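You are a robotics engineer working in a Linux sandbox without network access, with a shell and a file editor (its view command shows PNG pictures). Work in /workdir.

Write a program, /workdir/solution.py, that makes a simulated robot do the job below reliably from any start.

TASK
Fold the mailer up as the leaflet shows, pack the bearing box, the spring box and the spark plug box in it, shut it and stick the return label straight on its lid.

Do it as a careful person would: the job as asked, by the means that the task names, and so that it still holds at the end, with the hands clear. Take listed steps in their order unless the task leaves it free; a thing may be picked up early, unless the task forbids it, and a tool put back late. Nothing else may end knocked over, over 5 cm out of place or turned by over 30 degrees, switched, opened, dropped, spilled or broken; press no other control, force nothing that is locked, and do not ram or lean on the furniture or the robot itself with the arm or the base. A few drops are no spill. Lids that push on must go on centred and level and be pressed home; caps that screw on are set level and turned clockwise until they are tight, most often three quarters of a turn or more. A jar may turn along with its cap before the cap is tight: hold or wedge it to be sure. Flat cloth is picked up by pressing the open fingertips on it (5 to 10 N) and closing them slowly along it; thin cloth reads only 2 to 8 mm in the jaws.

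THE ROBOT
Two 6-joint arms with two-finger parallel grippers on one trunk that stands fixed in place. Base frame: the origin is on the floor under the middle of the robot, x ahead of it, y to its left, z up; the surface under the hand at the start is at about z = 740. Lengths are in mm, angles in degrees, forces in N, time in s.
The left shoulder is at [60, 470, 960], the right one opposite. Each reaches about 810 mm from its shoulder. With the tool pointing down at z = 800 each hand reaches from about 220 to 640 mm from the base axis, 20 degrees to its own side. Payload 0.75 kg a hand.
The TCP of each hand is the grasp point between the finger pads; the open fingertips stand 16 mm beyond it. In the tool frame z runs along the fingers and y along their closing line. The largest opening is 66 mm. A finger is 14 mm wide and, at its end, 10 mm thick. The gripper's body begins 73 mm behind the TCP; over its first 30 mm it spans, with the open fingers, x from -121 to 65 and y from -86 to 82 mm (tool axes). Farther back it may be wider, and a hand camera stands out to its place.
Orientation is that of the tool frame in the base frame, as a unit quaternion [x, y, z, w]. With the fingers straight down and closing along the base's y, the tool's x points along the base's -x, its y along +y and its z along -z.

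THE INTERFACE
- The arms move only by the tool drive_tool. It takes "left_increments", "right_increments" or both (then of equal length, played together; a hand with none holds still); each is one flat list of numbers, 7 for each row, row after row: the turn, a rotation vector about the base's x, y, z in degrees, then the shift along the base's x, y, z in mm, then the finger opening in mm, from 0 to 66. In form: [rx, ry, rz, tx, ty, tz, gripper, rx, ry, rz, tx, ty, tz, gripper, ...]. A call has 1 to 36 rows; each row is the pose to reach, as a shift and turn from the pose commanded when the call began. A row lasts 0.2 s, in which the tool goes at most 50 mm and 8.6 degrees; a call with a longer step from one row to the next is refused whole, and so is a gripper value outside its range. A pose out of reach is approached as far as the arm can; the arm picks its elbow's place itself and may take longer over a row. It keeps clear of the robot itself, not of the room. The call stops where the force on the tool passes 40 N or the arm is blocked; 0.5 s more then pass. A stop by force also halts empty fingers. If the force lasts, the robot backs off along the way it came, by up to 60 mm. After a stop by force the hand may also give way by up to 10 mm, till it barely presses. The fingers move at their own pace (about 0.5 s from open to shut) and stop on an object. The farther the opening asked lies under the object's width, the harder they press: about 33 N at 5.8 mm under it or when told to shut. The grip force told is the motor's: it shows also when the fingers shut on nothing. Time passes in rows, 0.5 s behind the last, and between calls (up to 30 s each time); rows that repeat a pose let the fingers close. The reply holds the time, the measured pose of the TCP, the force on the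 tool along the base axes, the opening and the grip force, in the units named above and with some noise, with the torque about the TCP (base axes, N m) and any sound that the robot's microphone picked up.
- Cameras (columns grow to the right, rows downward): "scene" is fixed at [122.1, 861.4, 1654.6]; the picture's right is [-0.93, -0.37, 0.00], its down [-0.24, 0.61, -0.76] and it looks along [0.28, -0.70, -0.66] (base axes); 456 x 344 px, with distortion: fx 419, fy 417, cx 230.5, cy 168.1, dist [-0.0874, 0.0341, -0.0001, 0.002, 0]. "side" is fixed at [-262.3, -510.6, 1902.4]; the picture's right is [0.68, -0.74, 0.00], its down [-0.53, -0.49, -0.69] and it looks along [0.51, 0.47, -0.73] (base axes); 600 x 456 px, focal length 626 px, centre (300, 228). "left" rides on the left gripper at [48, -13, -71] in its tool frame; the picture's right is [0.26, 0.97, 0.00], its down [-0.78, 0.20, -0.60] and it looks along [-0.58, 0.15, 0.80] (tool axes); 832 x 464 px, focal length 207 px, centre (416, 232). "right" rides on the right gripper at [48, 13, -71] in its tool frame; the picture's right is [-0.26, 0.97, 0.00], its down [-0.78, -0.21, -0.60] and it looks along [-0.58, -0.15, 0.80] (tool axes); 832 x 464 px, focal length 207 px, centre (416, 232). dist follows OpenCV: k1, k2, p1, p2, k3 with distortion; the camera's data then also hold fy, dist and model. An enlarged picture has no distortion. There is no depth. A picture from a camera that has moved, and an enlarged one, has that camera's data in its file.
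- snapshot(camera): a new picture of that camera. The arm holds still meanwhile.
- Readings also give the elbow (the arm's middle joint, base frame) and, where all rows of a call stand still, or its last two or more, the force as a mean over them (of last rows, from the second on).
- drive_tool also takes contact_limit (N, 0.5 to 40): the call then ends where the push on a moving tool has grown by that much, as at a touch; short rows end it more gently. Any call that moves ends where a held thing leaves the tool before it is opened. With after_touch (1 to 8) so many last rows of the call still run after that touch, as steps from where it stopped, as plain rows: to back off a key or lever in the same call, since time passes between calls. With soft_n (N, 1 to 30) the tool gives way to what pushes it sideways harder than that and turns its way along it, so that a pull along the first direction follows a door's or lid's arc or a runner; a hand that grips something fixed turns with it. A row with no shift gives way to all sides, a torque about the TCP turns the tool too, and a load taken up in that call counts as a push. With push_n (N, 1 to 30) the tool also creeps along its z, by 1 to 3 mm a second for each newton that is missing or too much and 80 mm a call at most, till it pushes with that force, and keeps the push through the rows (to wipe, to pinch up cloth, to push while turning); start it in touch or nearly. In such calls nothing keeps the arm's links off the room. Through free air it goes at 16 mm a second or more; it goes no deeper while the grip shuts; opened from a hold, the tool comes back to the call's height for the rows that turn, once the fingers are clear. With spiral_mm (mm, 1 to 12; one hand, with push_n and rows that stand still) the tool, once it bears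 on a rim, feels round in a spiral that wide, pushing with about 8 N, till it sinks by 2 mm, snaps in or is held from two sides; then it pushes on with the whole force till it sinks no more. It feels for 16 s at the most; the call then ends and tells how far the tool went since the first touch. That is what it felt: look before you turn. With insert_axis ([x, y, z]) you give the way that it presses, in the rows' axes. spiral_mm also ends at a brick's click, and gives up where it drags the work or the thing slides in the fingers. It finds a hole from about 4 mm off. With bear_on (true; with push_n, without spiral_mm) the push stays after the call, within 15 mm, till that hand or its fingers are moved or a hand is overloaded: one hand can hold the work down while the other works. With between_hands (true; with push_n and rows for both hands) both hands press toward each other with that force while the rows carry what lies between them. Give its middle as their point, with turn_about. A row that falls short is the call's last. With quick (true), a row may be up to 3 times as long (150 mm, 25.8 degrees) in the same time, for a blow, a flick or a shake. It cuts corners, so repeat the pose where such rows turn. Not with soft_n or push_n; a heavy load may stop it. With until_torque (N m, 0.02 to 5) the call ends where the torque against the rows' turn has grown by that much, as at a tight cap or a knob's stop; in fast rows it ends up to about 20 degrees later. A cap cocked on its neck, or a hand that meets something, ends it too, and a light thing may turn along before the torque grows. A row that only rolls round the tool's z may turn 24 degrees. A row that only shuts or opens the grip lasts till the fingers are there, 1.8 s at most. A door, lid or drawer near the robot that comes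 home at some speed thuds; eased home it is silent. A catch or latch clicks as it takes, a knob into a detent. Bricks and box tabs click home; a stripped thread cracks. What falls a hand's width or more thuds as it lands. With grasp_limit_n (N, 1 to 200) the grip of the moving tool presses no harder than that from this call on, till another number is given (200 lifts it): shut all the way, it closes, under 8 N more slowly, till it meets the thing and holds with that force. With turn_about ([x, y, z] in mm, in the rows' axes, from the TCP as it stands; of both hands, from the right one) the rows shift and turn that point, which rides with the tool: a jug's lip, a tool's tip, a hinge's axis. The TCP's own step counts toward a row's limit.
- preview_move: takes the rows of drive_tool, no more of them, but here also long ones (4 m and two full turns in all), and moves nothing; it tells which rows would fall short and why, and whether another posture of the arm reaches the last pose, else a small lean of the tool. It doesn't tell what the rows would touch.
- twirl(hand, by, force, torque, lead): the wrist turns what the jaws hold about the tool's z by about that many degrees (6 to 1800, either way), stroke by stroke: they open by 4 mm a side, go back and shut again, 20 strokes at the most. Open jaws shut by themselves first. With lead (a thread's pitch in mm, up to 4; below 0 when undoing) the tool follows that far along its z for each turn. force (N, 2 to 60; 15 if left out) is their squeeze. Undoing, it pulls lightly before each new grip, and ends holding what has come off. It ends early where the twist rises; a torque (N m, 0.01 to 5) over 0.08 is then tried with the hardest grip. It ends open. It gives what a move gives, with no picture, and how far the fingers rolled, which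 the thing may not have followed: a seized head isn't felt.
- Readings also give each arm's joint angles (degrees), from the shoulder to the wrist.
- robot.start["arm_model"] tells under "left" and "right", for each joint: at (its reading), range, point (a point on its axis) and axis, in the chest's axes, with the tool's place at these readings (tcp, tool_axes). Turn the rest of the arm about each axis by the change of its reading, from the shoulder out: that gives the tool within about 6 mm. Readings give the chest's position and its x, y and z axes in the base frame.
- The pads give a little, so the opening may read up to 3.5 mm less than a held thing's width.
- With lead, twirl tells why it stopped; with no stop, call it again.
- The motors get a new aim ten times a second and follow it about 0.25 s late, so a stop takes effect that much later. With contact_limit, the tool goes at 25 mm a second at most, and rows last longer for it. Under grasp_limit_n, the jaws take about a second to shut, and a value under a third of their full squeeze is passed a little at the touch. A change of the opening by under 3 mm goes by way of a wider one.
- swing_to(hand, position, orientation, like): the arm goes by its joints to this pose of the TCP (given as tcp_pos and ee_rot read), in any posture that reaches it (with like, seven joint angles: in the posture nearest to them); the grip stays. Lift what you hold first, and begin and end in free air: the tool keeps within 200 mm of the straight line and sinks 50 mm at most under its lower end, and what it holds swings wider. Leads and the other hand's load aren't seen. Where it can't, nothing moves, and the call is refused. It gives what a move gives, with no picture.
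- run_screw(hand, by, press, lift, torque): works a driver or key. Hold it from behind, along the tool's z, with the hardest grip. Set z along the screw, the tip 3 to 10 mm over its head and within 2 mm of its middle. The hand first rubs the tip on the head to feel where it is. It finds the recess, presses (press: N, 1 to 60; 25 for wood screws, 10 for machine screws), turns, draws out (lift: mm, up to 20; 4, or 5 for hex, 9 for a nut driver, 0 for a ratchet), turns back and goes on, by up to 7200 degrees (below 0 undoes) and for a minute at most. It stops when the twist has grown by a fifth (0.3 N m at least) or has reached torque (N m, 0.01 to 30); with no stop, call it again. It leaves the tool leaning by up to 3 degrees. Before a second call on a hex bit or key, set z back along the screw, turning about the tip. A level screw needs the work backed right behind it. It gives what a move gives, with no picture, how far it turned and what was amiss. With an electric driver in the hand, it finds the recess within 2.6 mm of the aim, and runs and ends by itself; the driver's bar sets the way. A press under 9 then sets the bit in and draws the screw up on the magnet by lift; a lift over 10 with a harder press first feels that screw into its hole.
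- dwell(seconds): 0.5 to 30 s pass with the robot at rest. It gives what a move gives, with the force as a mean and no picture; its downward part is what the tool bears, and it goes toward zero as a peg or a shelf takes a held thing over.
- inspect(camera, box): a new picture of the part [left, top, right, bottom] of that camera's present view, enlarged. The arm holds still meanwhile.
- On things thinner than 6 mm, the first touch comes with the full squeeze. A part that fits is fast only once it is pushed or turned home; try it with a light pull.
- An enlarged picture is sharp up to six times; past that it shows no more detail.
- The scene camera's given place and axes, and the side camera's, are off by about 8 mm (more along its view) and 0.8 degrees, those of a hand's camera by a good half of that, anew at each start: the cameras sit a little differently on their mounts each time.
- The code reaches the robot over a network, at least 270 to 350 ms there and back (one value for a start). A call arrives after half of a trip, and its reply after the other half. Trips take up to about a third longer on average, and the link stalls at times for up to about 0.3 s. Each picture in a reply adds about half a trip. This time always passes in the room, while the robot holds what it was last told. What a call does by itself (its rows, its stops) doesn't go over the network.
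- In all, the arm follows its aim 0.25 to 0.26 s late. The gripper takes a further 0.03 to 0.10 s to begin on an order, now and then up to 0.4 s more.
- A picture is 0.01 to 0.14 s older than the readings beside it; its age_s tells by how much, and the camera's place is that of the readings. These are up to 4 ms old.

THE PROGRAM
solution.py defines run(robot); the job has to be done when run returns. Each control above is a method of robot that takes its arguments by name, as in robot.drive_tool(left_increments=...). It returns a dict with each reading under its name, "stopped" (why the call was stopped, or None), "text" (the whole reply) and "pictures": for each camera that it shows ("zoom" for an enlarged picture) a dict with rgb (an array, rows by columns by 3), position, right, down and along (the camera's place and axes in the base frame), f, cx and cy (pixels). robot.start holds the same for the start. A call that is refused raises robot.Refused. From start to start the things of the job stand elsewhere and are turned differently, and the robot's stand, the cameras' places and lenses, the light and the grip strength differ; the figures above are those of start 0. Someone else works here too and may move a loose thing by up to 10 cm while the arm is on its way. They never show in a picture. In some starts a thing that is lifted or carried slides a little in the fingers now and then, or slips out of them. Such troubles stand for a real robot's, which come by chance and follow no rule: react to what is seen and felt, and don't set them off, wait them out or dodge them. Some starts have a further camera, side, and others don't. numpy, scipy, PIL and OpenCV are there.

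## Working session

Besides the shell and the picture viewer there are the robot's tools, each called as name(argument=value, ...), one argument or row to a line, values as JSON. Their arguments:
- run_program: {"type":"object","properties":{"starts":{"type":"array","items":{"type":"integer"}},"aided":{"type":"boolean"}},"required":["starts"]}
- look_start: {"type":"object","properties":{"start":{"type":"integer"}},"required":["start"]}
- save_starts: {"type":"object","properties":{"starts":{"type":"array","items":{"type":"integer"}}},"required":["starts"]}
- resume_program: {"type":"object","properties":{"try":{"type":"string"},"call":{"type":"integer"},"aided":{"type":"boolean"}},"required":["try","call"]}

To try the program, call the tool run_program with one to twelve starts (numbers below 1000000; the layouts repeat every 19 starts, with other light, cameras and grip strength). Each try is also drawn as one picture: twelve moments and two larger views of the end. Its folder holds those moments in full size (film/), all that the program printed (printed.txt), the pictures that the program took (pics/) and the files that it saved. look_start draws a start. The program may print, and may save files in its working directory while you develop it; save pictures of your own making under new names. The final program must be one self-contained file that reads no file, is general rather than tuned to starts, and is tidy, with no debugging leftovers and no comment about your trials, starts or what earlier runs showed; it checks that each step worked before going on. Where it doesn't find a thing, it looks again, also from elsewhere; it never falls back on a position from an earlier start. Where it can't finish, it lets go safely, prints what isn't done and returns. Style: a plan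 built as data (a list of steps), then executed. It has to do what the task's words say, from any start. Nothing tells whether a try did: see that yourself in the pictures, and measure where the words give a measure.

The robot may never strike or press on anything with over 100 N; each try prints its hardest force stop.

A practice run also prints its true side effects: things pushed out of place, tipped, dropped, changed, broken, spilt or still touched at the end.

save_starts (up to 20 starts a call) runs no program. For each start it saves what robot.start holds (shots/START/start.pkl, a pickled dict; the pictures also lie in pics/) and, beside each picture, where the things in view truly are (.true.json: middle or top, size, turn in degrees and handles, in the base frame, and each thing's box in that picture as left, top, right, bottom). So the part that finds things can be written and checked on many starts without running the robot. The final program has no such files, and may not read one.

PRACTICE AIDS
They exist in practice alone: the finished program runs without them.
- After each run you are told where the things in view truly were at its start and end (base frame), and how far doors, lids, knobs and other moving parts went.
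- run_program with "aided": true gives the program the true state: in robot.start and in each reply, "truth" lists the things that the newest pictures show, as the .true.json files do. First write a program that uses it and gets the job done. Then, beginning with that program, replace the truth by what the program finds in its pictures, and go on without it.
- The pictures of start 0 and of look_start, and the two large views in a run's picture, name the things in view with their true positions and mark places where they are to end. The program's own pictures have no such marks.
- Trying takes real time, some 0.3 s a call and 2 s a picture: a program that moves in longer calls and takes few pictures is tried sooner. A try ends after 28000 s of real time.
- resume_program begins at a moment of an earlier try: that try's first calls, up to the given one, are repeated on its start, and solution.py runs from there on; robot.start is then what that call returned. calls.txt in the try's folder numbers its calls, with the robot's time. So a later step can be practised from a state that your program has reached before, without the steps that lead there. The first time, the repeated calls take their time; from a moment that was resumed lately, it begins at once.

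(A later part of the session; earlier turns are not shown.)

```bash
cd /workdir; cat s/c_watch.py s/g_job.py s/x_dev.py
```

```text
# ---------------------------------------------------------------- keeping track of things

BOXES = {'bearing box': (54, 54, 19), 'spring box': (75, 46, 18), 'spark plug box': (88, 24, 22)}
LABEL, FEEDER_TOP = rectangle(70, 80), 75.0
FEEDER = [block((-61, 61), (-19, 103), (-FEEDER_TOP, 0)), block((-35, 35), (-41, 0), (-FEEDER_TOP, 0))]
LEAFLET = np.vstack([block((-215, 215), (-3, 195), [0]), block((-215, 215), [132], [268])])
FAR_EYES = [(340, 260, 360, -90), (500, 300, 260, -40), (420, 290, 280, 165), (510, 270, 260, 70)]
NEAR_EYES = [(265, 30, 290, -95), (250, 30, 285, 136), (290, 135, 320, 20), (260, 75, 305, -40)]


def box_body(name):
    length, width, height = BOXES[name]
    return block((-length / 2, length / 2), (-width / 2, width / 2), (0, height))


def gaze(hand, x, y, height, roll, target=(375, 0)):
    """Put the camera here and point it at a spot on the table; y counts toward the hand's own side."""
    out = -SIDE[hand]
    eye = vec(x, out * y, TABLE + height)
    R = aim(eye - (target[0], out * target[1], TABLE), polar(out * roll)) @ turn(Y * 14)
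    return Key(eye - R @ vec(48, -out * 13, -87), R, 66, swing=True)


class Watching:
    """What is known of the things on the table, and how it is brought up to date.

    Poses on the mailer are in its frame: x to its right, y toward the lid, z up from the table.
    """

    def __init__(self, motion):
        self.m, self.errors = motion, None
        self.mailer = self.label = self.leaflet = None
        self.angles, self.boxes, self.views = dict.fromkeys(HINGES, 0.0), {}, []
        self.held, self.fresh, self.locked, self.loads, self.tries = None, False, {}, {}, 0

    def go(self, frame=None, carrying=False, **keys):
        self.fresh = False
        self.m.go(frame or self.mailer, keys, carrying)

    def where(self, hand):
        p, R = self.m.arms[hand].tips()
        return self.mailer.into(p), self.mailer.R.T @ R

    def shoot(self, *hands):
        self.m.wait(0.5)
        shots = [Shot(self.m, hand) for hand in hands]
        return [shot.corrected(self.errors[shot.hand]) for shot in shots] if self.errors else shots

    def shoot_from(self, **eyes):
        self.go(WORLD, **{hand: [gaze(hand, *eye)] for hand, eye in eyes.items()})
        return self.shoot(*eyes)

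    def overview(self):
        """Both cameras high over their halves of the table; from elsewhere at each new try."""
        eye = 400 + self.tries % 2 * 50, 330 - self.tries % 3 * 50, 420, 180, (480, 250)
        return self.shoot_from(left=eye, right=eye)

    def survey(self):
        """Look at the flat blank from all round, which also shows the errors of the arms' readings; find the rest."""
        self.errors = None
        for hand in HANDS:
            self.m.settle(hand)
        shots = self.overview()
        for left, right in [*zip(FAR_EYES, NEAR_EYES), *zip(NEAR_EYES[::-1], FAR_EYES[::-1]), (FAR_EYES[0],) * 2]:
            shots += self.shoot_from(left=left, right=right)
        self.mailer, self.errors = calibrate(shots)
        for hand, arm in self.m.arms.items():
            arm.offset = np.radians(self.errors[hand][:6])
            self.m.settle(hand)
        views = [shot.corrected(self.errors[shot.hand]) for shot in shots]
        self.leaflet, score = search(views, 'paper', TABLE, [rectangle(420, 16) + Y * 8], [rectangle(480, 40) - Y * 4],
                                     ((520, 900), (-250, 350)), range(-112, -67, 2))
        if score < 0.4:
            raise Failed('the leaflet is not to be seen')
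        self.find_label(views)
        for name in BOXES:
            self.find_box(name, views)

    def find_label(self, views):
        place, score = search(views, 'paper', TABLE + FEEDER_TOP, [LABEL], [grown(LABEL, 20)],
                              ((230, 760), (-600, -150)), range(-156, -22, 4))
        if score < 0.35:
            raise Failed('the label is not to be seen')
        self.label = measure(views, 'paper', LABEL, place.moved(z=FEEDER_TOP))[0]

    def find_box(self, name, views):
        length, width, height = BOXES[name]
        outline = rectangle(length, width)
        place, score = search(views, name, TABLE + height * 0.8, [outline], [grown(outline, 20)],
                              ((170, 850), (-450, 700)), range(0, 180, 6))
        if score < 0.3:
            raise Failed(f'the {name} is not to be seen')
        self.boxes[name], seen = measure(views, name, box_body(name), place)
        return seen

    def room(self, hand, p, R, opening=0, others=()):
        """How far a hand with its fingertips at p is from the limits of its joints and from what stands about."""
        reach = leeway(inverse(hand, p - R[:, 2] * TIP, R))
        about = [self.leaflet.out(LEAFLET), *map(self.label.out, FEEDER), PLATFORM + (10, 0, 10), *others]
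        return reach if reach < 0 else min(reach, distance(p + gripper_points(opening) @ R.T, about))

    def parked(self, hand, aslant=False):
        """Clear of the mailer, with the camera on it from the side or from a front corner."""
        s, square = SIDE[hand], turn(Z * (-90 - self.mailer.yaw))
        p, tilt, camera = ((195, -130, 275), (23, -25), -40) if aslant else ((215, -55, 245), (24, -8), 11)
        return Key(square @ (vec(p) * (s, 1, 1)), square @ aim(lean(*tilt) * (s, 1, 1), polar(camera) * (s, 1, 1)), 66, swing=True)

    def free_hands(self):
        return [hand for hand in HANDS if hand not in self.loads and not (self.held and self.held[0] == hand)]

    def look(self, bends=None, doubtful=()):
        """Park the free hands and see where the mailer is and how it is folded; see `follow`."""
        hands, self.views = self.free_hands(), []
        for aslant in (False, True):
            self.go(**{hand: [self.parked(hand, aslant)] for hand in hands})
            self.views += self.shoot(*hands)
            if (aslant or not bends and len(hands) > 1) and self.track(bends or {}, doubtful):
                self.fresh = True
                return
        raise Failed('the mailer is not clearly seen')

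    def track(self, bends, doubtful):
        shape, seen = follow(self.views, Shape(self.mailer, self.angles), bends, doubtful)
        if seen > 0.55:
            self.mailer, self.angles = shape.place, {**shape.angles, **self.locked}
        return seen > 0.55


# ---------------------------------------------------------------- the plan

class Step:
    """what: in words; action, details: the method and its arguments; hold: how the mailer is held meanwhile;
    bends: the angles that it should leave hinges at; least: the angles that show it is done;
    slack: how much less will do after two tries; locks: those hinges then stay as they are; tries: how often to try.
    """

    def __init__(self, what, action, *details, hold=None, bends=None, least=None, slack=0, locks=False, tries=4):
        self.what, self.action, self.details, self.hold = what, action, details, hold
        self.bends, self.least, self.slack, self.locks, self.tries = bends or {}, least or {}, slack, locks, tries


def ear_steps(hand):
    hold, front, back = (OTHER[hand], 'clamp'), f'{hand} front ear', f'{hand} back ear'
    return [Step(f'fold the {front} in', Job.fold_ear, hand, 'front', hold=hold, bends={front: 91}, least={front: 68}),
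            Step(f'fold the {back} in', Job.fold_ear, hand, 'back', hold=hold, bends={back: 93, front: 86, 'back': 75},
                 least={back: 68}),
            Step(f'set the {front} square again', Job.fold_ear, hand, 'front', 104, 1, hold=hold, bends={front: 91},
                 least={front: 85}, slack=8)]


def side_steps(hand):
    hold, outer, inner = (OTHER[hand], 'clamp'), f'{hand} outer', f'{hand} inner'
    square = dict.fromkeys([outer, inner, f'{hand} front ear', f'{hand} back ear'], 90)
    return [Step('stand the back wall upright', Job.nudge_back_wall, hand, hold=hold, bends={'back': 87},
                 least={'back': 83}, slack=5),
            Step(f'lift the {hand} side flap', Job.nick, hand, SIDE_FLAP[hand], 4, 52, hold=hold, bends={inner: 8}, least={inner: 3.5}),
            Step(f'raise the {hand} side', Job.raise_side, hand, hold=hold, bends={outer: 48, inner: 14}, least={outer: 32}),
            Step(f'roll the {hand} side over and lock it', Job.roll_side, hand, hold=hold, bends=square,
                 least={outer: 82, inner: 80}, locks=True)]


def make_plan():
    by_right, by_left = ('right', 'press', (0, -6), (14, 0), (-1, 0, 0)), ('left', 'press', (15, 15), (-16, 4), (1, 0, 0))
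    by_flap, by_wall = ('right', 'press', (214, 0), (9, 0), (-1, 0, 0)), ('right', 'steady')
    return [
        Step('look round', Job.survey),
        *(Step(f'move the {name} out of the way', Job.make_room, name) for name in BOXES),
        Step('lay the blank square', Job.slide, 'back', tries=10),
        Step('lift the lid end', Job.nick, 'left', LID_FLAP, 3.8, 40, hold=by_right, bends={'back': 5}, least={'back': 2}),
        Step('raise the back wall', Job.lift, 'left', LID_FLAP, 68, 12, 2.2, 12, hold=by_right,
             bends={'back': 30, 'lid': 0}, least={'back': 24}),
        Step('turn the blank', Job.slide, 'front', tries=6),
        Step('lift the front edge', Job.nick, 'right', FRONT_FLAP, 2.7, 36, hold=by_left, bends={'front': 9}, least={'front': 5}),
        Step('raise the front wall', Job.lift, 'right', FRONT_FLAP, 100, 9, 2.5, 0.5, hold=by_left,
             bends={'front': 53}, least={'front': 32}),
        Step('fold the back wall up', Job.set_back_wall, hold=by_flap,
             bends={'back': 87, 'lid': 0, 'left back ear': -12, 'right back ear': -12}, least={'back': 84}, slack=6),
        Step('fold the front wall up', Job.set_front_wall, hold=by_flap,
             bends={'front': 87, 'left front ear': -9, 'right front ear': -9}, least={'front': 74}),
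        Step('lay the tray square', Job.carry, 'ears', hold=('right', 'clamp')),
        *ear_steps('right'),
        Step('bring the tray to the middle', Job.carry, 'tray', hold=('left', 'clamp')),
        *ear_steps('left'), *side_steps('left'), *side_steps('right'),
        *(Step(f'pack the {name}', Job.pack, name) for name in BOXES),
        Step('fold the right wing in', Job.fold_wing, 'right', hold=('left', 'clamp', 32, 12),
             bends={'right wing': 92, 'lid': 2}, least={'right wing': 78}),
        Step('fold the left wing in', Job.fold_wing, 'left', hold=('right', 'clamp', 28, 8),
             bends={'left wing': 92, 'lid': 2}, least={'left wing': 78}),
        Step('crease the tuck', Job.crease_tuck, hold=by_wall, bends={'tuck': 50, 'lid': 3}, least={'tuck': 32}),
        Step('shut the lid', Job.shut, hold=by_wall, bends={'lid': 92, 'tuck': 90}, least={'lid': 84}),
        Step('stick the label on', Job.stick_label),
        Step('press the label down', Job.press_label, tries=2),
    ]


class Job(Labelling):
    """Carries out the steps: each is checked, and tried again if it has not worked."""

    def reached(self, step):
        done = all(self.angles[hinge] >= least - step.slack * (self.tries > 1) for hinge, least in step.least.items())
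        if done and step.locks:
            self.locked.update(step.bends)
        return done

    def withdraw(self, hand):
        """Back a hand away from whatever it touches."""
        p, R = self.m.arms[hand].tips()
        grip = min(66, max(self.m.opening(hand), 0) + 12)
        for way in (-R[:, 2] * 80 + Z * 10, Z * 80, -R[:, 2] * 30):
            try:
                return self.go(WORLD, **{hand: [Key(grip=grip, rows=3), Key(p + way, rows=6)]})
            except Failed:
                pass

    def stand_back(self):
        """Set down a box, and take the hands off the mailer."""
        if 'left' in self.loads:
            self.put_back()
        for hand in self.free_hands():
            if self.m.arms[hand].tips()[0][2] < TABLE + 200:
                self.withdraw(hand)
        self.let_go()

    def attempt(self, step, after_trouble):
        if after_trouble:
            self.stand_back()
        if self.errors and step.action is not Job.survey:
            if after_trouble:
                self.look(step.bends, step.bends)
            if step.least and self.reached(step):
                return True
            self.secure(step.hold)
        step.action(self, *step.details)
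        if step.least:
            self.look(step.bends, step.least)
        return self.reached(step)

    def perform(self, step):
        trouble = None
        for self.tries in range(step.tries):
            try:
                if self.attempt(step, bool(trouble)):
                    return
                trouble = None
            except (Failed, self.m.robot.Refused) as why:
                trouble = why
                print(f'{step.what}: {why}')
        raise Failed(trouble or 'it does not stay')

    def finish(self):
        for _ in range(3):
            try:
                self.stand_back()
                return self.go(WORLD, **{hand: [gaze(hand, 400, 330, 420, 180, (480, 250))] for hand in self.free_hands()})
            except (Failed, self.m.robot.Refused) as why:
                print(f'clear the hands: {why}')


def run(robot):
    job, plan = Job(Motion(robot)), make_plan()
    for i, step in enumerate(plan):
        try:
            job.perform(step)
        except Failed as why:
            print(f'Could not {step.what}: {why}.', 'Not done:', *(f'- {rest.what}' for rest in plan[i:]), sep='\n')
            break
    else:
        print('The mailer is folded, packed, shut and labelled.')
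    job.finish()

# ---- dev harness
import pickle, sys, os, glob
np.set_printoptions(precision=1, suppress=True, linewidth=200)
TN={'front wall':'front','back wall':'back','lid':'lid','tuck flap':'tuck'}
for _h in HANDS: TN.update({f'{_h} {a}':f'{_h} {b}' for a,b in (('outer wall','outer'),('wall top','top'),('inner wall','inner'),('front ear','front ear'),('back ear','back ear'),('lid wing','wing'))})
def true_angles(T): return {TN[t['name'][7:]]:t['now'] for t in T if 'now' in t and t['name'][7:] in TN}
def tied(A):
    A=dict(A)
    for h in HANDS:
        t,i=A.pop(h+' top',None),A.pop(h+' inner',None)
        if t is not None and i is not None: A[h+' inner']=(t+i)/2
    return A
def short(A): return ' '.join(f"{''.join(w[0] for w in n.split()) if ' ' in n else n}={a:.0f}" for n,a in A.items() if abs(a)>=1.5)
def true_pose(T,angles):
    m=T.get('mailer'); src,dst=([(0,0)],[m['centre'][:2]]) if m else ([],[]); pl=fold_up(angles)
    for t in T.values():
        n=TN.get(t['name'][7:])
        if n and n.split()[-1] in('outer','inner','top','front','back','lid'):
            R,tt=pl[n]; o=PANELS[n][3]; c=(o.min(0)+o.max(0))/2
            if n.endswith('inner'): c[0]=np.sign(c[0])*204.3
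            src.append((R@c+tt)[:2]); dst.append(t['centre'][:2])
    if len(src)<3: return None
    a,b=np.array(src)@[1,1j],np.array(dst)@[1,1j]; z=((b-b.mean())*np.conj(a-a.mean())).sum(); z/=abs(z); o=b.mean()-z*a.mean()
    return Frame(o.real,o.imag,np.degrees(np.angle(z)))
def f3(F): return np.r_[F.origin[:2],F.yaw]
def log(*a):
    with open('log.txt','a') as f: print(*a,file=f)
class Spy:
    "the robot, recording"
    def __init__(s,r): s.r=r; s.Refused=r.Refused; s.start=r.start; s.T={}; s.new={}; s.n=0; s.pics=[]; s.all={}; os.makedirs('v',exist_ok=True)
    def __getattr__(s,n):
        def f(**k):
            r=getattr(s.r,n)(**k)
            if n in('snapshot','inspect'):
                T={t['name']:t for t in r.get('truth',[])}; s.T.update(T); s.new.update(T); s.all[s.n]=T; p=dict(r['pictures'][k['camera'] if n=='snapshot' else 'zoom']); p['png']=cv2.imencode('.png',p.pop('rgb')[:,:,::-1])[1]
                pickle.dump(dict(pic=p,hand=k['camera'],truth=T,reply=s.last,step=s.job.i,errors=s.job.errors),open(f'v/{s.n:03d}.pkl','wb')); s.pics.append(s.n); s.n+=1
            else:
                s.last={a:b for a,b in r.items() if a not in('pictures','arm_model','truth')}
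                x=[l for l in r['text'].split('\n') if l and not l.startswith(('left_','right_','chest','time','stops so')) and 'joints allow' not in l and 'of its own' not in l]
                if x: log(f"      t{r['time']:.0f}",*x)
            return r
        return f
KEEP=('errors','mailer','label','leaflet','angles','boxes','held','bias','label_grip','A','locked','loads')
class DevJob(Job):
    i=-1; bias=None; label_grip=None; A={}
    def go(s,frame=None,carrying=False,**keys):
        try: Job.go(s,frame,carrying,**keys)
        finally:
            F=frame or s.mailer
            if s.i>0: log(f"        t{s.m.reply['time']:.0f}",*[f"{h[0]}{F.into(s.m.measured(h)[0]).round().astype(int).tolist()} e{(F.R.T@(s.m.measured(h)[0]-s.m.arms[h].tips()[0])).round().astype(int).tolist()}".replace(', ',',')+(f" g{s.m.opening(h):.0f}" if s.m.opening(h)>1 else '')+f" F{np.linalg.norm(s.m.reply[h+'_force']):.0f}" for h in keys])
    def sight_label(s,views,place,*a):
        r=Job.sight_label(s,views,place,*a); t=s.m.robot.new.get('return label'); log('    label',s.m.robot.n-1,r,*([t['centre'],t.get('yaw'),t.get('tilt'),'place',f3(place)] if t else [])); return r
    def pack(s,name):
        s.slid=None
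        try: Job.pack(s,name)
        finally: log('    slid',s.slid)
    def look(s,*a): s.m.robot.pics=[]; return Job.look(s,*a)
    def shoot(s,*h): s.m.robot.new={}; return Job.shoot(s,*h)
    def true(s):
        T={}
        for n in s.m.robot.pics[-4:]: T.update(s.m.robot.all[n])
        s.A=true_angles(T.values()); P=true_pose(T,{**s.angles,**s.A}); s.A=tied(s.A)
        if P and s.bias is None: s.bias=f3(s.mailer)-f3(P); s.bias[2]=wrap(s.bias[2])
        return P and Frame(*(f3(P)+s.bias))
    def track(s,bends,doubtful):
        before=(f3(s.mailer),dict(s.angles)); ok=Job.track(s,bends,doubtful); P=s.true(); m=s.m.robot.new.get('mailer',{})
        with open('looks.pkl','ab') as f: pickle.dump(dict(step=s.i,pics=s.m.robot.pics,bends=bends,doubtful=list(doubtful),before=before,pose=P and f3(P),angles=dict(s.A),got=(f3(s.mailer),dict(s.angles)),held=s.held,tilt=m.get('tilt')),f)
        e=f3(s.mailer)-f3(P or s.mailer); e[2]=wrap(e[2]); E={n:s.angles[n]-a for n,a in s.A.items()}; bad={n:d for n,d in E.items() if abs(d)>10}
        log(f"    look{s.m.robot.pics}",'' if ok else 'UNSEEN',f3(s.mailer),short(s.angles),f"TILT {m['tilt']}" if m.get('tilt') else '','ERR',e,short({n:d for n,d in E.items() if abs(d)>3}))
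        if P and (bad or not ok or abs(e).max()>4):
            print('TRACK',s.i,s.m.robot.pics,ok,e,short(bad))
            if TRUTH: s.mailer=P; s.angles={**s.angles,**bends,**s.A}; return True
        return ok
    def probe(s,tag='',only='',print=print):
        r=s.m.robot.snapshot(camera='scene'); A=true_angles(r['truth'])
        print(tag,' '.join(f"{''.join(w[0] for w in n.split())}={a:.1f}" for n,a in sorted(A.items()) if any(w in n for w in only.split(','))),*[f"{h[0]}{s.mailer.into(s.m.measured(h)[0])} g{s.m.opening(h):.1f} F{s.mailer.R.T@s.m.reply[h+'_force']}" for h in s.free_hands()],*[l for l in s.m.reply['text'].split('\n') if 'heard' in l]); return A
    def find_box(s,name,views):
        r=Job.find_box(s,name,views); t=s.m.robot.new.get(name); F=s.boxes[name]
        log('    box',s.m.robot.pics[-2:],name,f3(F),round(r,2),*([(F.origin[:2]-t['centre'][:2]).round(),round(wrap(F.yaw-t['yaw'],90)),'z',t['foot_top_z'],'tilt',t['tilt']] if t else [])); return r
def dev(st):
    if st.action is not Job.survey: st.action=getattr(DevJob,st.action.__name__)
    return st
_cal=calibrate
def calibrate(shots):
    global align; _al=align
    def align(*a): r=_al(*a); log('hits',(r[2]*100).astype(int)); return r
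    try: return _cal(shots)
    finally: align=_al
def run(robot):
    sp=Spy(robot); sp.last={a:b for a,b in robot.start.items() if a not in('pictures','arm_model','truth')}; j=sp.job=DevJob(Motion(sp)); plan=make_plan()
    if FROM>=0:
        S=pickle.load(open(f'/workdir/runs/{RESUME[:3]}_{os.getcwd().split("_")[-1]}/state{FROM}.pkl','rb')); sp.last=S['last']
        for k,v in S['job'].items(): setattr(j,k,Frame(*v[1:]) if type(v)==tuple and v[0]=='F' else v)
        j.boxes={n:Frame(*v) for n,v in j.boxes.items()}
        for h in HANDS: j.m.arms[h].__dict__.update(S['arms'][h])
    if 'experiment' in globals(): j.i=FROM; return experiment(j,plan)
    for j.i,st in list(enumerate(plan))[max(FROM,0):TO]:
        d={k:getattr(j,k) for k in KEEP}; d['boxes']={n:f3(F) for n,F in d['boxes'].items()}
        pickle.dump(dict(time=j.m.reply['time'],last=sp.last,job={k:('F',*f3(v),v.origin[2]) if isinstance(v,Frame) else v for k,v in d.items()},arms={h:a.__dict__ for h,a in j.m.arms.items()}),open(f'state{j.i}.pkl','wb'))
        log(f"== {j.i} t{j.m.reply['time']:.0f}",st.what)
        try:
            j.perform(dev(st))
            if j.i==0: j.true(); log('survey',j.bias,j.errors,f3(j.leaflet),f3(j.label))
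        except Failed as e: print('FAILED',j.i,st.what,e,'|',short(j.angles)); log('FAILED',e); break
        if j.tries: print(j.i,st.what,'tries',j.tries+1)
    else:
        print('END',short(j.angles))
    j.finish()
    for cam in ('side','scene'):
        if cam in robot.start['pictures'] or FROM>=0:
            try: sp.snapshot(camera=cam)
            except robot.Refused: pass
```

```bash
cd /workdir; cat s/d_fold.py
```

```text
# ---------------------------------------------------------------- folding

PRESS, CLAMP_PRESS = 26.0, 15.0
FLAP_ROOM = block((-265, 265), (-62, 74), [20])
EAR_ROOM = np.vstack([block((-288, 288), (-60, 105), [20]), block((-264, 264), (-135, 150), [20])])
DRAG_SPOTS = [(name.format(hand), (s * x, y), bonus) for hand, s in SIDE.items() for name, x, y, bonus in (
    ('{} inner', 203, 0, 25), ('{} inner', 200, 38, 0), ('{} outer', 135, 30, 0), ('{} wing', 118, 183, 0),
    ('{} front ear', 126, -84, 0), ('front', 45, -88, 0), ('tuck', 45, 258, 0))]


def along(a, points):
    """Linear interpolation in a table of {angle: value}."""
    return vec([np.interp(a, list(points), column) for column in np.array([vec(v) for v in points.values()]).T])


class Flap:
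    """A flap on a level hinge, as the flank of the shut fingers lifts it by its edge.

    panel: where the edge is; hinge: a point on the hinge; way: where the flap points when flat;
    reach: from there to the edge; stiff: the force that bends it; tilt: {angle: the hand's lean};
    camera: the side that the camera is on.
    """

    def __init__(self, panel, hinge, way, reach, stiff, tilt, camera):
        self.panel, self.hinge, self.way, self.reach = panel, vec(*hinge, CARD / 2), way, reach
        self.stiff, self.tilt, self.camera = stiff, tilt, camera

    def angle(self, angles):
        """How far round the hinge the edge has come."""
        R, t = fold_up(angles)[self.panel]
        edge = R @ (self.hinge + self.way * self.reach) + t - self.hinge
        return np.degrees(np.arctan2(edge[2], edge @ self.way))

    def key(self, a, depth=0, gap=0, rise=0, squeeze=0, bend=0, down=0, rows=2, swing=False):
        """The edge lies `depth` up the flank; once the flap leans over, the fingertip bears on its face."""
        out, round_ = self.way * cosd(a) + Z * sind(a), Z * cosd(a) - self.way * sind(a)
        R = aim(lean(*along(a, self.tilt)), self.camera)
        flank = -np.sign(R[:, 1] @ self.way)
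        over = (R[:, 1] * flank * FLANK - R[:, 2]) @ round_ < 0
        r, depth = (self.reach - depth, 0) if over else (self.reach, depth)
        return Key(self.hinge + out * r - round_ * CARD / 2 + self.way * gap + Z * rise, R, 0,
                   (round_ * bend - out * squeeze) * self.stiff - Z * down, rows,
                   (0, flank * (FINGER + FLANK * depth), -depth), swing)


LID_FLAP = Flap('left wing', (-113, 56.5), Y, 158, 1.8, {0: (-4, -8), 25: (-13, 0), 50: (-20, 12), 80: (-26, 14)}, -X + Y * 0.3)
FRONT_FLAP = Flap('front', (88, -56.5), -Y, 63, 4.5, {0: (0, 10), 34: (3, 8), 60: (9, 5), 100: (18, -5)}, X)
FRONT_WALL = Flap('front', (45, -56.5), -Y, 63, 4.5,
                  {45: (-10, 3), 75: (-15, 0), 100: (-15, -11), 125: (-15, -24), 151: (-20, -32)}, -X)
SIDE_FLAP = {hand: Flap(f'{hand} inner', (s * 169.7, -2), s * X, 63.3, 2.5, {0: (-s * 9, 0), 52: (-s * 7, 0)}, Y)
             for hand, s in SIDE.items()}


class Holding(Watching):
    """One hand keeps the mailer in place while the other works. A hold is (hand, the way to hold, its details)."""

    def press(self, hand, spot, tilt, camera):
        """Press the blank to the table at this spot."""
        body, p = lean(*tilt), vec(*spot, CARD + 1.5)
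        R = aim(body, camera)
        return [Key((SIDE[hand] * 190, -25, 110), R, 0, swing=True), Key(p + body * 80 + Z * 8), Key(p + Z * 8),
                Key(p, rows=2), Key(p, push=-Z * PRESS, rows=3)]

    def clamp(self, hand, x=42, tilt=36):
        """Take the front wall in the jaws and press the tray to the table with it."""
        s = SIDE[hand]
        body = lean(s * tilt, 0)
        p, R = vec(s * x, -56.5, 45), aim(body, -s * X)
        return [Key((s * 190, -100, 150), R, 44, swing=True), Key(p + body * 70 - Y * 44), Key(p + body * 50 - Y * 4),
                Key(p - Y * 4), Key(p, grip=0, rows=5), Key(rows=2), Key(push=-Z * CLAMP_PRESS, rows=3)]

    def steady(self, hand):
        """Press on top of a side wall, clear of the lid and its wing."""
        s = SIDE[hand]
        p, R = vec(s * 103, 0, 67.5), aim(lean(s * 38, 0), -s * X)
        return [Key(p + (s * 90, -20, 80), R, 0, swing=True), Key(p + (s * 8, 0, 25)), Key(p + Z * 3, rows=3),
                Key(p, push=(-s * 4, 0, -24), rows=4)]

    def let_go(self):
        if not self.held:
            return
        (hand, how, *_), self.held = self.held, None
        s, (p, R) = SIDE[hand], self.where(hand)
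        if how == 'clamp':
            keys = [Key(rows=3), Key(grip=24, rows=3), Key(p - R[:, 2] * 50, rows=4), Key(p - R[:, 2] * 70 - Y * 44),
                    Key((s * 190, -100, 150))]
        else:
            keys = [Key(rows=2), Key(p + Z * 12, rows=2), Key(p + Z * 12 - R[:, 2] * 80), Key((s * 190, -25, 140))]
        self.go(**{hand: keys})

    def secure(self, hold):
        """Have the mailer held this way or not at all, and know where it is."""
        if hold != self.held:
            self.let_go()
        if not self.fresh:
            self.look()
        if hold != self.held:
            (hand, how, *details), before = hold, self.mailer
            self.held = hold
            self.go(**{hand: getattr(self, how)(hand, *details)})
            self.look()
            if np.linalg.norm(self.mailer.origin - before.origin) > 10 or abs(wrap(self.mailer.yaw - before.yaw)) > 6:
                raise Failed('the mailer has moved')
            if how == 'clamp' and self.m.opening(hand) > 8:
                raise Failed('the front wall is not between the jaws')

    def both(self, hand, keys, inward=0):
        """Play these keys while the holding hand takes up their sideways push."""
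        press = Z * self.m.arms[OTHER[hand]].push[2] + inward
        self.go(**{hand: keys, OTHER[hand]: [Key(push=press - k.push * (0.8, 0.8, 0), rows=k.rows) for k in keys]})


class Sliding(Holding):
    """Moving the blank over the table."""

    def station(self, stage):
        """Where the mailer is to lie at a stage of the work: within reach, and clear of the leaflet and the feeder."""
        x, y, yaw = (355, 50, -69) if stage in ('back', 'front') else (370, 20, -92)
        while stage == 'back' and x > 280 and self.leaflet.into(Frame(x, y, yaw).out(PANELS['tuck'][3]))[:, 1].max() > -18:
            x -= 5
        needed, feeder = filled([EAR_ROOM if stage == 'ears' else FLAP_ROOM]), [self.label.out(part) for part in FEEDER]
        while y < 130 and distance(Frame(x, y, yaw).out(needed), feeder) < 8:
            y += 5
        return Frame(x, y, yaw)

    def glide(self, goal, part, steps):
        """The blank's places on this part of the way to the goal, as it turns about its middle."""
        a, b, spin = self.mailer.moved(y=50), goal.moved(y=50), wrap(goal.yaw - self.mailer.yaw)
        return [Frame(*(a.origin + (b.origin - a.origin) * t)[:2], a.yaw + spin * t).moved(y=-50)
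                for t in np.linspace(0, part, steps)]

    def standing(self):
        """The panels that stand up from the table, as convex bodies."""
        slabs = [np.vstack([outline - Z * CARD / 2, outline + Z * CARD / 2]) @ R.T + t
                 for outline, (R, t) in zip(OUTLINES, fold_up(self.angles).values())]
        return [slab for slab in slabs if slab[:, 2].max() > 12]

    def drag_spot(self, hand, places):
        """The path of the flat spot farthest to this hand's side that it can follow along these places, and its axes."""
        placed, out = fold_up(self.angles), -SIDE[hand]
        paths = [(np.array([place.out((*spot, CARD + 3.5)) for place in places]), bonus) for name, spot, bonus in DRAG_SPOTS
                 if (placed[name][0] @ (*spot, 0) + placed[name][1])[2] < 4]
        standing = self.standing()
        for path, _ in sorted(paths, key=lambda option: -min(out * option[0][:, 1]) - option[1])[:6]:
            marks = [(path[i] + Z * z, places[i]) for i, z in ((0, 90), (0, 0), (len(path) // 2, 0), (-1, 0), (-1, 90))]
            for tilt, camera in (((0, 25), -X), ((0, 25), X), ((-22, 0), -out * Y), ((-18, 0), out * Y),
                                 ((14, 20), -X), ((26, 24), -X - out * Y / 2), ((-6, 3), -X)):
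                R = aim(lean(tilt[0], out * tilt[1]), camera)
                if (all(self.room(hand, p, R, 0, map(place.out, standing)) > 6 for p, place in marks)
                        and self.m.can(hand, WORLD, [Key(marks[0][0], R, swing=True), *(Key(p) for p, _ in marks)])):
                    return path, R
        return None

    def drag(self, goal):
        """Slide the blank under two fingertips, as far toward the goal as they can take it in one go."""
        spin, shift = abs(wrap(goal.yaw - self.mailer.yaw)), np.linalg.norm(goal.origin - self.mailer.origin)
        for part in min(1.15, 60 / (spin + 1)) * 0.8 ** np.arange(10):
            places = self.glide(goal, part, int(part * np.hypot(shift / 4.5, spin / 1.3)) + 3)
            left, right = (self.drag_spot(hand, places) for hand in HANDS)
            if left and right and min(left[0][:, 1] - right[0][:, 1]) > 215:
                break
        else:
            raise Failed('no two spots of the blank are in reach')
        keys = {}
        for hand, (path, R) in zip(HANDS, (left, right)):
            pulls = [Key(b, push=unit(b - a + 1e-6) * 6.6 - Z * 12, rows=1) for a, b in zip(path, path[1:])]
            keys[hand] = [Key(path[0] + Z * 90, R, 0, swing=True), Key(path[0] + Z * 10, rows=4), Key(path[0], rows=2),
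                          Key(path[0], push=-Z * 12, rows=3), *pulls, Key(push=pulls[-1].push, rows=2), Key(rows=3),
                          Key(path[-1] + Z * 90)]
        self.go(WORLD, **keys)
        self.mailer = self.glide(goal, part * 0.85, 2)[-1]

    def lies_at(self, goal):
        miss = goal.origin - self.mailer.origin
        return abs(miss[0]) < 8 and abs(miss[1]) < 10 and abs(wrap(goal.yaw - self.mailer.yaw)) < 3.5

    def slide(self, stage):
        goal = self.station(stage)
        for _ in range(12):
            if self.lies_at(goal):
                return
            self.drag(goal)
            self.look()
        raise Failed('the blank does not slide into place')

    def carry(self, stage):
        """Move the tray by the wall that is in the jaws."""
        goal, hand = self.station(stage), self.held[0]
        for _ in range(3):
            if self.lies_at(goal):
                return
            p, R = self.where(hand)
            rows = int(max(np.linalg.norm(goal.out(p) - self.mailer.out(p)) / 8, abs(wrap(goal.yaw - self.mailer.yaw)) / 2)) + 3
            self.go(**{hand: [Key(p + Z, rows=3)]})
            self.go(goal, **{hand: [Key(p + Z, R, rows=rows), Key(p, rows=2), Key(push=-Z * CLAMP_PRESS, rows=3)]})
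            self.mailer = goal
            self.look()
        raise Failed('the tray does not slide into place')


class Folding(Sliding):
    """Making a tray of the blank."""

    def nick(self, hand, flap, squeeze, angle):
        """Slide the fingertip along the table up to the edge and lift it by friction, so that it stays a little up."""
        self.go(**{hand: [flap.key(0, gap=8, rise=90, rows=None, swing=True), flap.key(0, gap=8, rise=8, rows=None),
                          flap.key(0, gap=6, rise=2), flap.key(0, gap=5, down=3)]})
        self.both(hand, [flap.key(0, squeeze=squeeze / 2, down=3, rows=3), flap.key(0, squeeze=squeeze, down=2, rows=2),
                         flap.key(0, squeeze=squeeze)]
                  + [flap.key(a, squeeze=squeeze, bend=min(a / 14, 1)) for a in angle * vec(0.08, 0.18, 0.32, 0.5, 0.75, 1)]
                  + [flap.key(angle * 0.7, squeeze=squeeze * 0.7, bend=0.6), flap.key(angle * 0.45, squeeze=0.5),
                     flap.key(angle * 0.45, gap=12), flap.key(angle * 0.45, gap=15, rise=50, rows=3)])

    def reach_behind(self, hand, flap, depth):
        """Bring the fingertip down behind the raised edge; tells the flap's angle."""
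        rest = flap.angle(self.angles)
        self.go(**{hand: [flap.key(rest, depth, gap=14, rise=60, rows=None, swing=True), flap.key(rest, depth, gap=12, rows=None)]})
        return rest

    def ease(self, hand, flap, start, end, depth):
        """Let the flap come back to rest against the finger, and leave it."""
        self.both(hand, [flap.key(a, depth, rows=1) for a in np.linspace(start, end, int((start - end) / 9) + 2)[1:]]
                  + [flap.key(end, depth, gap=12), flap.key(end, depth, gap=15, rise=depth + 35)])

    def lift(self, hand, flap, angle, depth, squeeze, seconds):
        """Bend a nicked flap on to this angle and keep it there a while."""
        depth = min(depth, flap.reach * sind(flap.angle(self.angles)) - 1.5)
        start = self.reach_behind(hand, flap, depth)
        self.both(hand, [flap.key(start, depth, squeeze=squeeze / 2, rows=3)]
                  + [flap.key(a, depth, squeeze=squeeze * np.interp(a, (35, 75), (1, 0)), bend=min((a - start) / 25, 1))
                     for a in np.linspace(start, angle, int((angle - start) / 11) + 2)[1:]])
        self.m.wait(seconds)
        self.ease(hand, flap, angle, angle * 0.42, depth)

    def bear(self, panel, angles, spot, R, gap=0, force=2, rows=2, beside=()):
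        """The shut fingers bear on the outer face of a panel, or of those beside it, with their tips at this spot."""
        placed = fold_up(angles)
        Rf, tf = placed[panel]
        p, normal = Rf @ vec(*spot, 0) + tf, Rf[:, 2]
        off = stand_off(p, R, np.vstack([FACES[name] @ placed[name][0].T + placed[name][1] for name in (panel, *beside)]), -normal)
        return Key(p - normal * (off + gap), R, 0, normal * (0 if gap else force), rows)

    def set_back_wall(self):
        """Bend the back wall far over, so that it springs back to upright."""
        def key(a, bend=1, **how):
            x, y, bent, force, *tilt = along(a, {90: (-114, 198, 8, 2, -32, 22), 105: (-104, 176, 7, 2.5, -40, 24),
                                                 120: (-88, 148, 5, 3, -44, 26), 134: (-72, 112, 0, 5, -38, 24),
                                                 140: (-70, 109, 0, 5.5, -34, 20), 144: (-70, 109, 0, 10 + 2 * self.tries, -33, 19)})
            push = self.bear('back', {'back': a, 'lid': bent * bend}, (x, y), aim(lean(*tilt), LID_FLAP.camera),
                             force=force, beside=['lid', 'left wing'], **how)
            push.push -= Z * bend * np.interp(a, (110, 144), (0, 4))
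            return push
        rest = min(self.reach_behind('left', LID_FLAP, 13), 80)
        self.both('left', [LID_FLAP.key(a, 13, squeeze=np.interp(a, (35, 75), (1, 0)), bend=(a - rest) / (85 - rest))
                           for a in np.linspace(rest, 85, 7)] + [key(a) for a in (92, 100, 107, 114, 120, 125, 130, 134, 140, 144)])
        self.m.wait(15)
        end = key(82, 0, gap=12)
        self.go(left=[key(a, 0, gap=1, rows=1) for a in np.linspace(142, 88, 11)] + [end, Key(end.p + (-90, 0, 30))])

    def set_front_wall(self):
        rest = self.reach_behind('left', FRONT_WALL, 10)
        self.both('left', [FRONT_WALL.key(a, 10, bend=np.interp(a, (rest, 100, 140, 151), (0.1, 1, 1, 1.7)),
                                          squeeze=np.interp(a, (40, 80), (0.5, 0))) for a in np.linspace(rest, 151, 12)])
        self.m.wait(15)
        self.ease('left', FRONT_WALL, 151, 80, 10)

    def push_over(self, hand, key, start, angle, seconds=15):
        """Push a small flap from its angle far over, keep it there and let it come back to square."""
        out, first, last = X * SIDE[hand], key(start, gap=10), key(80, gap=12)
        self.go(**{hand: [Key(first.p + out * 50 + Z * 80, first.R, 0, swing=True), Key(first.p + out * 8 + Z * 22), first]
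                   + [key(a) for a in np.linspace(start, angle, 12)]})
        self.m.wait(seconds)
        self.go(**{hand: [key(a, gap=2, rows=1) for a in np.linspace(angle, 85, 8)] + [last, Key(last.p + out * 25 + Z * 22), Key(last.p + out * 60 + Z * 70)]})

    def fold_ear(self, hand, wall, angle=155, seconds=15):
        s, w, ear = SIDE[hand], 1 if wall == 'back' else -1, f'{hand} {wall} ear'
        poses = {'front': {0: (-1, 47, 50), 80: (-12, 48, 3), 155: (0, 43, 21)},
                 'back': {0: (0, 42, -60), 80: (-20, 42, 6), 155: (-21, 37, -3)}}[wall]

        def key(a, **how):
            return self.bear(ear, {**self.angles, ear: a}, (s * (138 - w * 4), w * 74), slant(*along(a, poses), s), **how)
        self.push_over(hand, key, self.angles[ear], angle, seconds)

    def nudge_back_wall(self, hand):
        """Folding the ears has pushed the back wall out: stand it up again."""
        s = SIDE[hand]

        def key(a, **how):
            return self.bear(f'{hand} wing', {'back': a, 'lid': 3}, (s * 122, 178), slant(9, 20, 5, s), force=1, **how)
        start, end = key(min(66, self.angles['back'] - 4), gap=8), key(82, gap=8, rows=4)
        self.go(**{hand: [Key(start.p + (s * 90, 0, 30), start.R, 0, swing=True), start] + [key(a) for a in (72, 80, 88, 93, 93)]
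                   + [end, Key(end.p + (s * 90, 0, 30))]})

    def side_key(self, hand, outer, top, inner, reach, tilt, grip=0, force=0, squeeze=0, gap=0, rows=2):
        """The inner finger bears on the inner wall, its tip `reach` from that wall's hinge."""
        s, total = SIDE[hand], outer + top + inner
        Rf, tf = fold_up({f'{hand} outer': outer, f'{hand} top': top, f'{hand} inner': inner})[f'{hand} inner']
        R = turn(Y * s * tilt) @ aim(lean(0, -12), polar(90 - s * np.interp(total, (45, 70, 210, 240), (0, 15, 15, 0))))
        depth = 60 - reach if total + tilt < 105 else 0
        flank = (FINGER + FLANK * depth) * np.interp(total + tilt, (170, 190), (1, 0))
        p = Rf @ vec(s * (173.1 + reach + depth), -4, 0) + tf + X * s * gap
        return Key(p, R, grip, Rf[:, 2] * force - Rf[:, 0] * s * squeeze, rows,
                   (0, -s * np.sign(R[0, 1]) * (grip / 2 + flank), -depth))

    def side_path(self, hand, table):
        return [self.side_key(hand, *row) for (a, _), (b, n) in zip(table, table[1:])
                for row in np.linspace(a, b, n + 1)[1:]]

    def raise_side(self, hand):
        """Stand the side flap up by its edge, and let it spring back part of the way."""
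        outer, curl = self.angles[f'{hand} outer'], self.angles[f'{hand} inner']
        start = self.side_key(hand, outer, curl, curl, 50, 4, gap=12, rows=None)
        self.go(**{hand: [Key(start.p + Z * 80, start.R, 0, at=start.at, swing=True), start]})
        rising = [((2, 12, 26, 50, 6, 0, 2, 5), 4), ((13, 13, 28, 50, 10, 0, 2, 3), 3), ((45, 15, 32, 50, 16, 0, 2, 1), 4),
                  ((88, 17, 36, 52, 16, 0, 2, 0), 6)]
        self.both(hand, self.side_path(hand, [((outer, curl, curl, 50, 4, 0, 0, 0), 0), ((outer, curl, curl, 50, 4, 0, 0, 6), 2),
                                              *(row for row in rising if row[0][0] > outer - 10)]))
        self.m.wait(4)
        end = self.side_key(hand, 44, 8, 20, 50, 16, gap=14)
        self.both(hand, self.side_path(hand, [rising[-1], ((44, 8, 20, 50, 16, 0, 0, 0), 8)]) + [end, Key(end.p + Z * 40, at=end.at)])

    def roll_side(self, hand):
        """Roll the side over the ears. The push begins close to the narrow top, so that the hinge under it creases first."""
        s, outer, curl = SIDE[hand], self.angles[f'{hand} outer'], self.angles[f'{hand} inner']
        top, inner = curl * 0.7, curl * 1.3
        start = self.side_key(hand, outer, top, inner, 12, 9, 56)
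        self.go(**{hand: [Key(start.p + (s * 14, 0, 70), start.R, 56, at=start.at, swing=True), Key(start.p + (s * 10, 0, 8), at=start.at)]})
        path = [((outer, top, inner, 12, 9, 56, 0, 0), 0), ((outer, top, inner, 12, 9, 56, 3, 0), 3),
                ((90, top + 8, inner + 4, 12, 14, 56, 6, -1), 6), ((91, 64, inner + 8, 12, 14, 56, 11, -2), 5),
                ((91, 97, min(inner + 8, 56), 13, 8, 56, 12, -2), 5)]
        self.both(hand, self.side_path(hand, path))
        self.m.wait(4)
        self.go(**{hand: self.side_path(hand, [path[-1], ((90, 96, 54, 32, 4, 44, 5, 0), 4), ((90, 90, 68, 45, -2, 30, 4, 0), 3)])})
        self.lock_side(hand)

    def lock_side(self, hand):
        """Pinch the double wall and rock the jaws, which draws the inner wall down, till its tabs click home."""
        s = SIDE[hand]

        def key(tilt, grip, rows):
            return Key((s * 99, -5, 36), turn(Y * s * tilt) @ aim(lean(0, -12), Y), grip, rows=rows, at=(0, 0, -14))
        for tilt in (9, 11, 13):
            self.go(**{hand: [key(tilt, 24, 3), key(tilt, 0, 5), key(tilt, 0, 1), key(-4 - tilt, 0, 7), key(-4 - tilt, 0, 2)]})
            if 'click' in self.m.heard:
                break
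        self.go(**{hand: [key(0, 12, 3), key(0, 30, 3)]})
        self.seat_side(hand)

    def seat_side(self, hand):
        """Press on the fold till the tabs are home."""
        s = SIDE[hand]
        p, R = vec(s * 99, -6, 67.5), aim(lean(0, -12), Y)
        self.go(**{hand: [Key(p + (s, 0, 22), R), Key(p + Z * 15, grip=0, rows=4), Key(p + Z * 3, rows=3), Key(p, push=-Z * 28, rows=6),
                          Key(push=-Z * 28, rows=6), Key(p + Z * 2, rows=3), Key(p + (s * 20, 0, 50))]})
```

```bash
cd /workdir; sed -n '/== 33/,$p' runs/070_start30/log.txt; echo; sed -n '/== 33/,$p' runs/070_start32/log.txt; echo; sed -n '/== 1 /,/== 2 /p' runs/070_start26/log.txt
```

```text
== 33 t1706 stick the label on
        t1712 r[188,-25,139] e[-2,0,-1] F6
        t1719 l[-214,-54,246] e[1,0,1] g66 F5 r[215,-56,245] e[0,0,0] g66 F4
    look[143, 144]  [364.2  19.9 -89.8] front=93 back=87 lid=97 tuck=89 lo=90 li=90 lfe=90 lbe=90 lw=92 ro=90 ri=90 rfe=90 rbe=90 rw=95  ERR [-0.9 -0.7 -0.3] 
    label 144 None [454.0, -435.0, 815.0] -50.0 0 place [364.3  -0.1 -89.8]
        t1727 l[442,326,1069] e[-1,0,0] g66 F10 r[443,-327,1069] e[0,-1,0] g66 F9
        t1735 r[66,-51,53] e[-1,0,1] g66 F1
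    label 147 [ 1.5 -1.8  0.2] [454.0, -435.0, 815.0] -50.0 0 place [ 452.5 -437.   -50.2]
        t1740 r[17,-27,3] e[1,0,3] F14
        t1745 r[15,-22,91] e[-1,0,1] F7
      t1750 stopped in row 19 (right hand): the held thing left the tool; the commanded pose is now the measured one
        t1752 r[286,149,59] e[0,0,0] F2
        t1756 l[-214,-53,246] e[1,2,1] g66 F7
        t1763 l[-194,-128,275] e[2,1,0] g66 F7
    look[148, 149]  [364.9  18.9 -89.8] front=92 back=88 lid=97 tuck=89 lo=90 li=90 lfe=90 lbe=90 lw=92 ro=90 ri=90 rfe=90 rbe=90 rw=95  ERR [-0.2 -1.7 -0.3] 
    label 149 None [539.0, -287.0, 846.0] -86.0 70 place [365.   -1.1 -89.8]
        t1770 r[17,-29,47] e[1,-2,2] F5
        t1776 l[351,25,944] e[-1,1,0] g66 F9
    label 150 [ 1.7 -4.4  2.5] [362.0, -1.0, 833.0] -86.0 31 place [365.   -1.1 -89.8]
        t1780 r[16,-28,45] e[0,-1,0] F6
        t1781 l[353,24,944] e[1,0,1] g66 F6
    label 151 [ 0.8  1.2 -1.5] [367.0, 1.0, 832.0] -88.0 31 place [365.   -1.1 -89.8]
        t1792 l[-58,11,71] e[2,1,1] F6
        t1795 r[15,-26,13] e[-1,0,1] F4
        t1798 l[1,22,6] e[1,0,4] F19
        t1801 r[42,-39,15] e[-1,0,-4] g10 F20
        t1804 r[49,-42,93] e[-1,1,-1] g10 F7 l[-58,9,59] e[2,-1,-1] F8
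== 34 t1804 press the label down
        t1811 l[-215,-55,245] e[0,-1,0] g66 F6 r[214,-56,245] e[-1,0,0] g66 F4
    look[152, 153]  [318.5 -11.9 -84.7] front=92 back=89 lid=94 tuck=89 lo=90 li=90 lfe=90 lbe=90 lw=92 ro=90 ri=90 rfe=90 rbe=90 rw=95  ERR [-0.8 -0.1 -0.2] lid=8
        t1824 l[306,-5,944] e[-1,1,0] g66 F8
    label 154 None [346.0, -158.0, 974.0] 149.0 101 place [320.3 -31.8 -84.7]
        t1835 l[-217,-35,244] e[2,0,-1] g66 F8 r[209,-75,243] e[0,0,-2] g66 F4
    look[155, 156]  [318.5 -12.  -84.5] front=94 back=89 lid=94 tuck=89 lo=90 li=90 lfe=90 lbe=90 lw=92 ro=90 ri=90 rfe=90 rbe=90 rw=95  ERR [-0.8 -0.2  0.1] 
        t1848 l[307,-5,944] e[-1,1,0] g66 F9
    label 157 None [298.0, -191.0, 968.0] 147.0 100 place [320.4 -31.9 -84.5]
FAILED the label is not on the lid
        t1856 l[442,324,1069] e[-1,-2,0] g66 F9 r[443,-326,1069] e[1,0,0] g66 F8

== 33 t1605 stick the label on
        t1611 r[188,-23,139] e[-2,2,-1] F8
        t1618 l[-212,-63,246] e[1,1,1] g66 F5 r[217,-46,243] e[0,0,-2] g66 F4
    look[133, 134]  [369.   71.3 -92.6] front=91 back=88 lid=93 tuck=83 lo=90 li=90 lfe=90 lbe=90 lw=93 ro=90 ri=90 rfe=90 rbe=90 rw=95  ERR [-0.5  0.2 -0. ] rw=-4
    label 134 None [452.0, -254.0, 815.0] -103.0 0 place [368.1  51.3 -92.6]
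        t1626 l[444,326,1069] e[1,0,0] g66 F9 r[441,-328,1069] e[-1,-2,0] g66 F10
        t1638 r[65,-49,53] e[-2,2,2] g66 F5
    label 137 [-1.1 -0.1  0. ] [452.0, -254.0, 815.0] -103.0 0 place [ 455.1 -253.5 -102.8]
        t1644 r[15,-28,4] e[-1,-1,4] F17
        t1648 r[16,-22,90] e[0,0,0] F7
        t1654 r[17,-27,46] e[1,0,1] F7
        t1660 l[356,78,944] e[1,1,0] g66 F3
    label 138 [ 0.4  2.3 -0.1] [369.0, 48.0, 834.0] -91.0 30 place [368.1  51.3 -92.6]
        t1671 l[-59,11,69] e[1,1,-1] F4
        t1674 r[17,-25,14] e[1,1,2] F6
        t1677 l[1,21,4] e[1,-1,2] F15
        t1680 r[43,-38,19] e[0,0,0] g11 F9
        t1682 r[51,-43,93] e[1,0,-2] g11 F9 l[-60,10,59] e[0,0,-1] F7
== 34 t1682 press the label down
        t1689 l[-213,-64,243] e[0,0,-2] g66 F7 r[217,-46,243] e[-1,-1,-2] g66 F5
    look[139, 140]  [368.8  71.2 -92.6] front=92 back=88 lid=93 tuck=83 lo=90 li=90 lfe=90 lbe=90 lw=92 ro=90 ri=90 rfe=90 rbe=90 rw=94  ERR [-0.7  0.2 -0.1] rw=-4
        t1702 l[355,77,945] e[0,0,1] g66 F9
    label 141 [ 0.9  4.5 -3.1] [371.0, 49.0, 804.0] -96.0 2 place [367.9  51.2 -92.6]
        t1731 l[-30,-2,70] e[0,-2,0] F9
        t1739 l[355,77,944] e[0,0,0] g66 F4
    label 142 [ 1.   6.6 -3.1] [373.0, 49.0, 804.0] -96.0 2 place [367.9  51.2 -92.6]
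        t1746 l[442,324,1070] e[-1,-2,1] g66 F4 r[444,-328,1069] e[1,-2,0] g66 F9

== 1 t85 move the bearing box out of the way
        t95 l[-221,16,246] e[1,2,1] g66 F6 r[187,-118,246] e[0,1,1] g66 F5
    look[20, 21]  [339.7 -60.1 288. ]   ERR [-0.8 -0.6 -0. ] 
        t104 l[-1,1,107] e[-1,1,0] g66 F2
    box [21, 22] bearing box [380.1 347.3  78.9] 1.0 [ 2. -3.] -1 z [740.0, 759.0] tilt 0
        t108 l[0,-2,43] e[0,-2,1] g66 F4
    box [22, 23] bearing box [379.9 347.7  79.1] 1.0 [ 2. -2.] -1 z [740.0, 759.0] tilt 0
        t114 l[1,-2,6] e[1,-2,-1] g53 F8
        t116 l[1,1,96] e[1,1,-1] g53 F6
      t124 stopped in row 6 (left hand): the force on the tool passed its limit at 40 N (the readings are from after the stop); the commanded pose is now the measured one
        t126 l[4,-2,19] e[0,0,0] g14 F2
        t129 l[371,385,847] e[-1,1,-2] g26 F4
        t134 l[-221,15,243] e[0,1,-2] g66 F4 r[187,-119,245] e[0,0,0] g66 F3
    look[24, 25]  [339.6 -59.9 288. ]   ERR [-0.8 -0.4 -0. ] 
        t143 l[482,287,1064] e[0,0,-1] g66 F14 r[483,-287,1064] e[0,-1,-1] g66 F13
        t153 l[479,297,975] e[2,0,-1] g66 F8 r[336,-224,1007] e[0,0,0] g66 F5
        t169 l[298,25,973] e[-1,0,-1] g66 F9
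    box [29, 30] bearing box [374.1 393.9   1.2] 0.48 [ 2. -2.] 0 z [740.0, 759.0] tilt 0
== 2 t170 move the spring box out of the way
```

```bash
cd /workdir; cat w/vv.py; python3 w/vv.py /tmp/a.png 2 1 070_start30 149 150 151 152 153 154; ls runs/070_start30 runs/070_start30/v | head -30
```

```text
import sys,pickle,cv2,numpy as np
# vv.py out cols scale run n n n ... (run:n allowed)
out,cols,sc,run=sys.argv[1],int(sys.argv[2]),float(sys.argv[3]),sys.argv[4]
ims=[]
for a in sys.argv[5:]:
    r,n=a.split(':') if ':' in a else (run,a)
    d=pickle.load(open(f'/workdir/runs/{r}/v/{int(n):03d}.pkl','rb')); im=cv2.imdecode(d['pic']['png'],1)
    im=cv2.resize(im,(832,464)) if im.shape[1]!=832 else im
    im=cv2.resize(im,None,fx=sc,fy=sc,interpolation=cv2.INTER_AREA if sc<1 else cv2.INTER_CUBIC)
    cv2.putText(im,f"{r[4:]} {n} {d['hand']} s{d['step']}",(5,16),0,0.5,(0,255,255),1); ims.append(im)
while len(ims)%cols: ims.append(ims[0]*0)
cv2.imwrite(out,np.vstack([np.hstack(ims[i:i+cols]) for i in range(0,len(ims),cols)]))
runs/070_start30:
calls.txt
film
film.png
log.txt
looks.pkl
pics
printed.txt
solution.py
state0.pkl
state1.pkl
state10.pkl
state11.pkl
state12.pkl
state13.pkl
state14.pkl
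state15.pkl
state16.pkl
state17.pkl
state18.pkl
state19.pkl
state2.pkl
state20.pkl
state21.pkl
state22.pkl
state23.pkl
state24.pkl
state25.pkl
state26.pkl
state27.pkl
```

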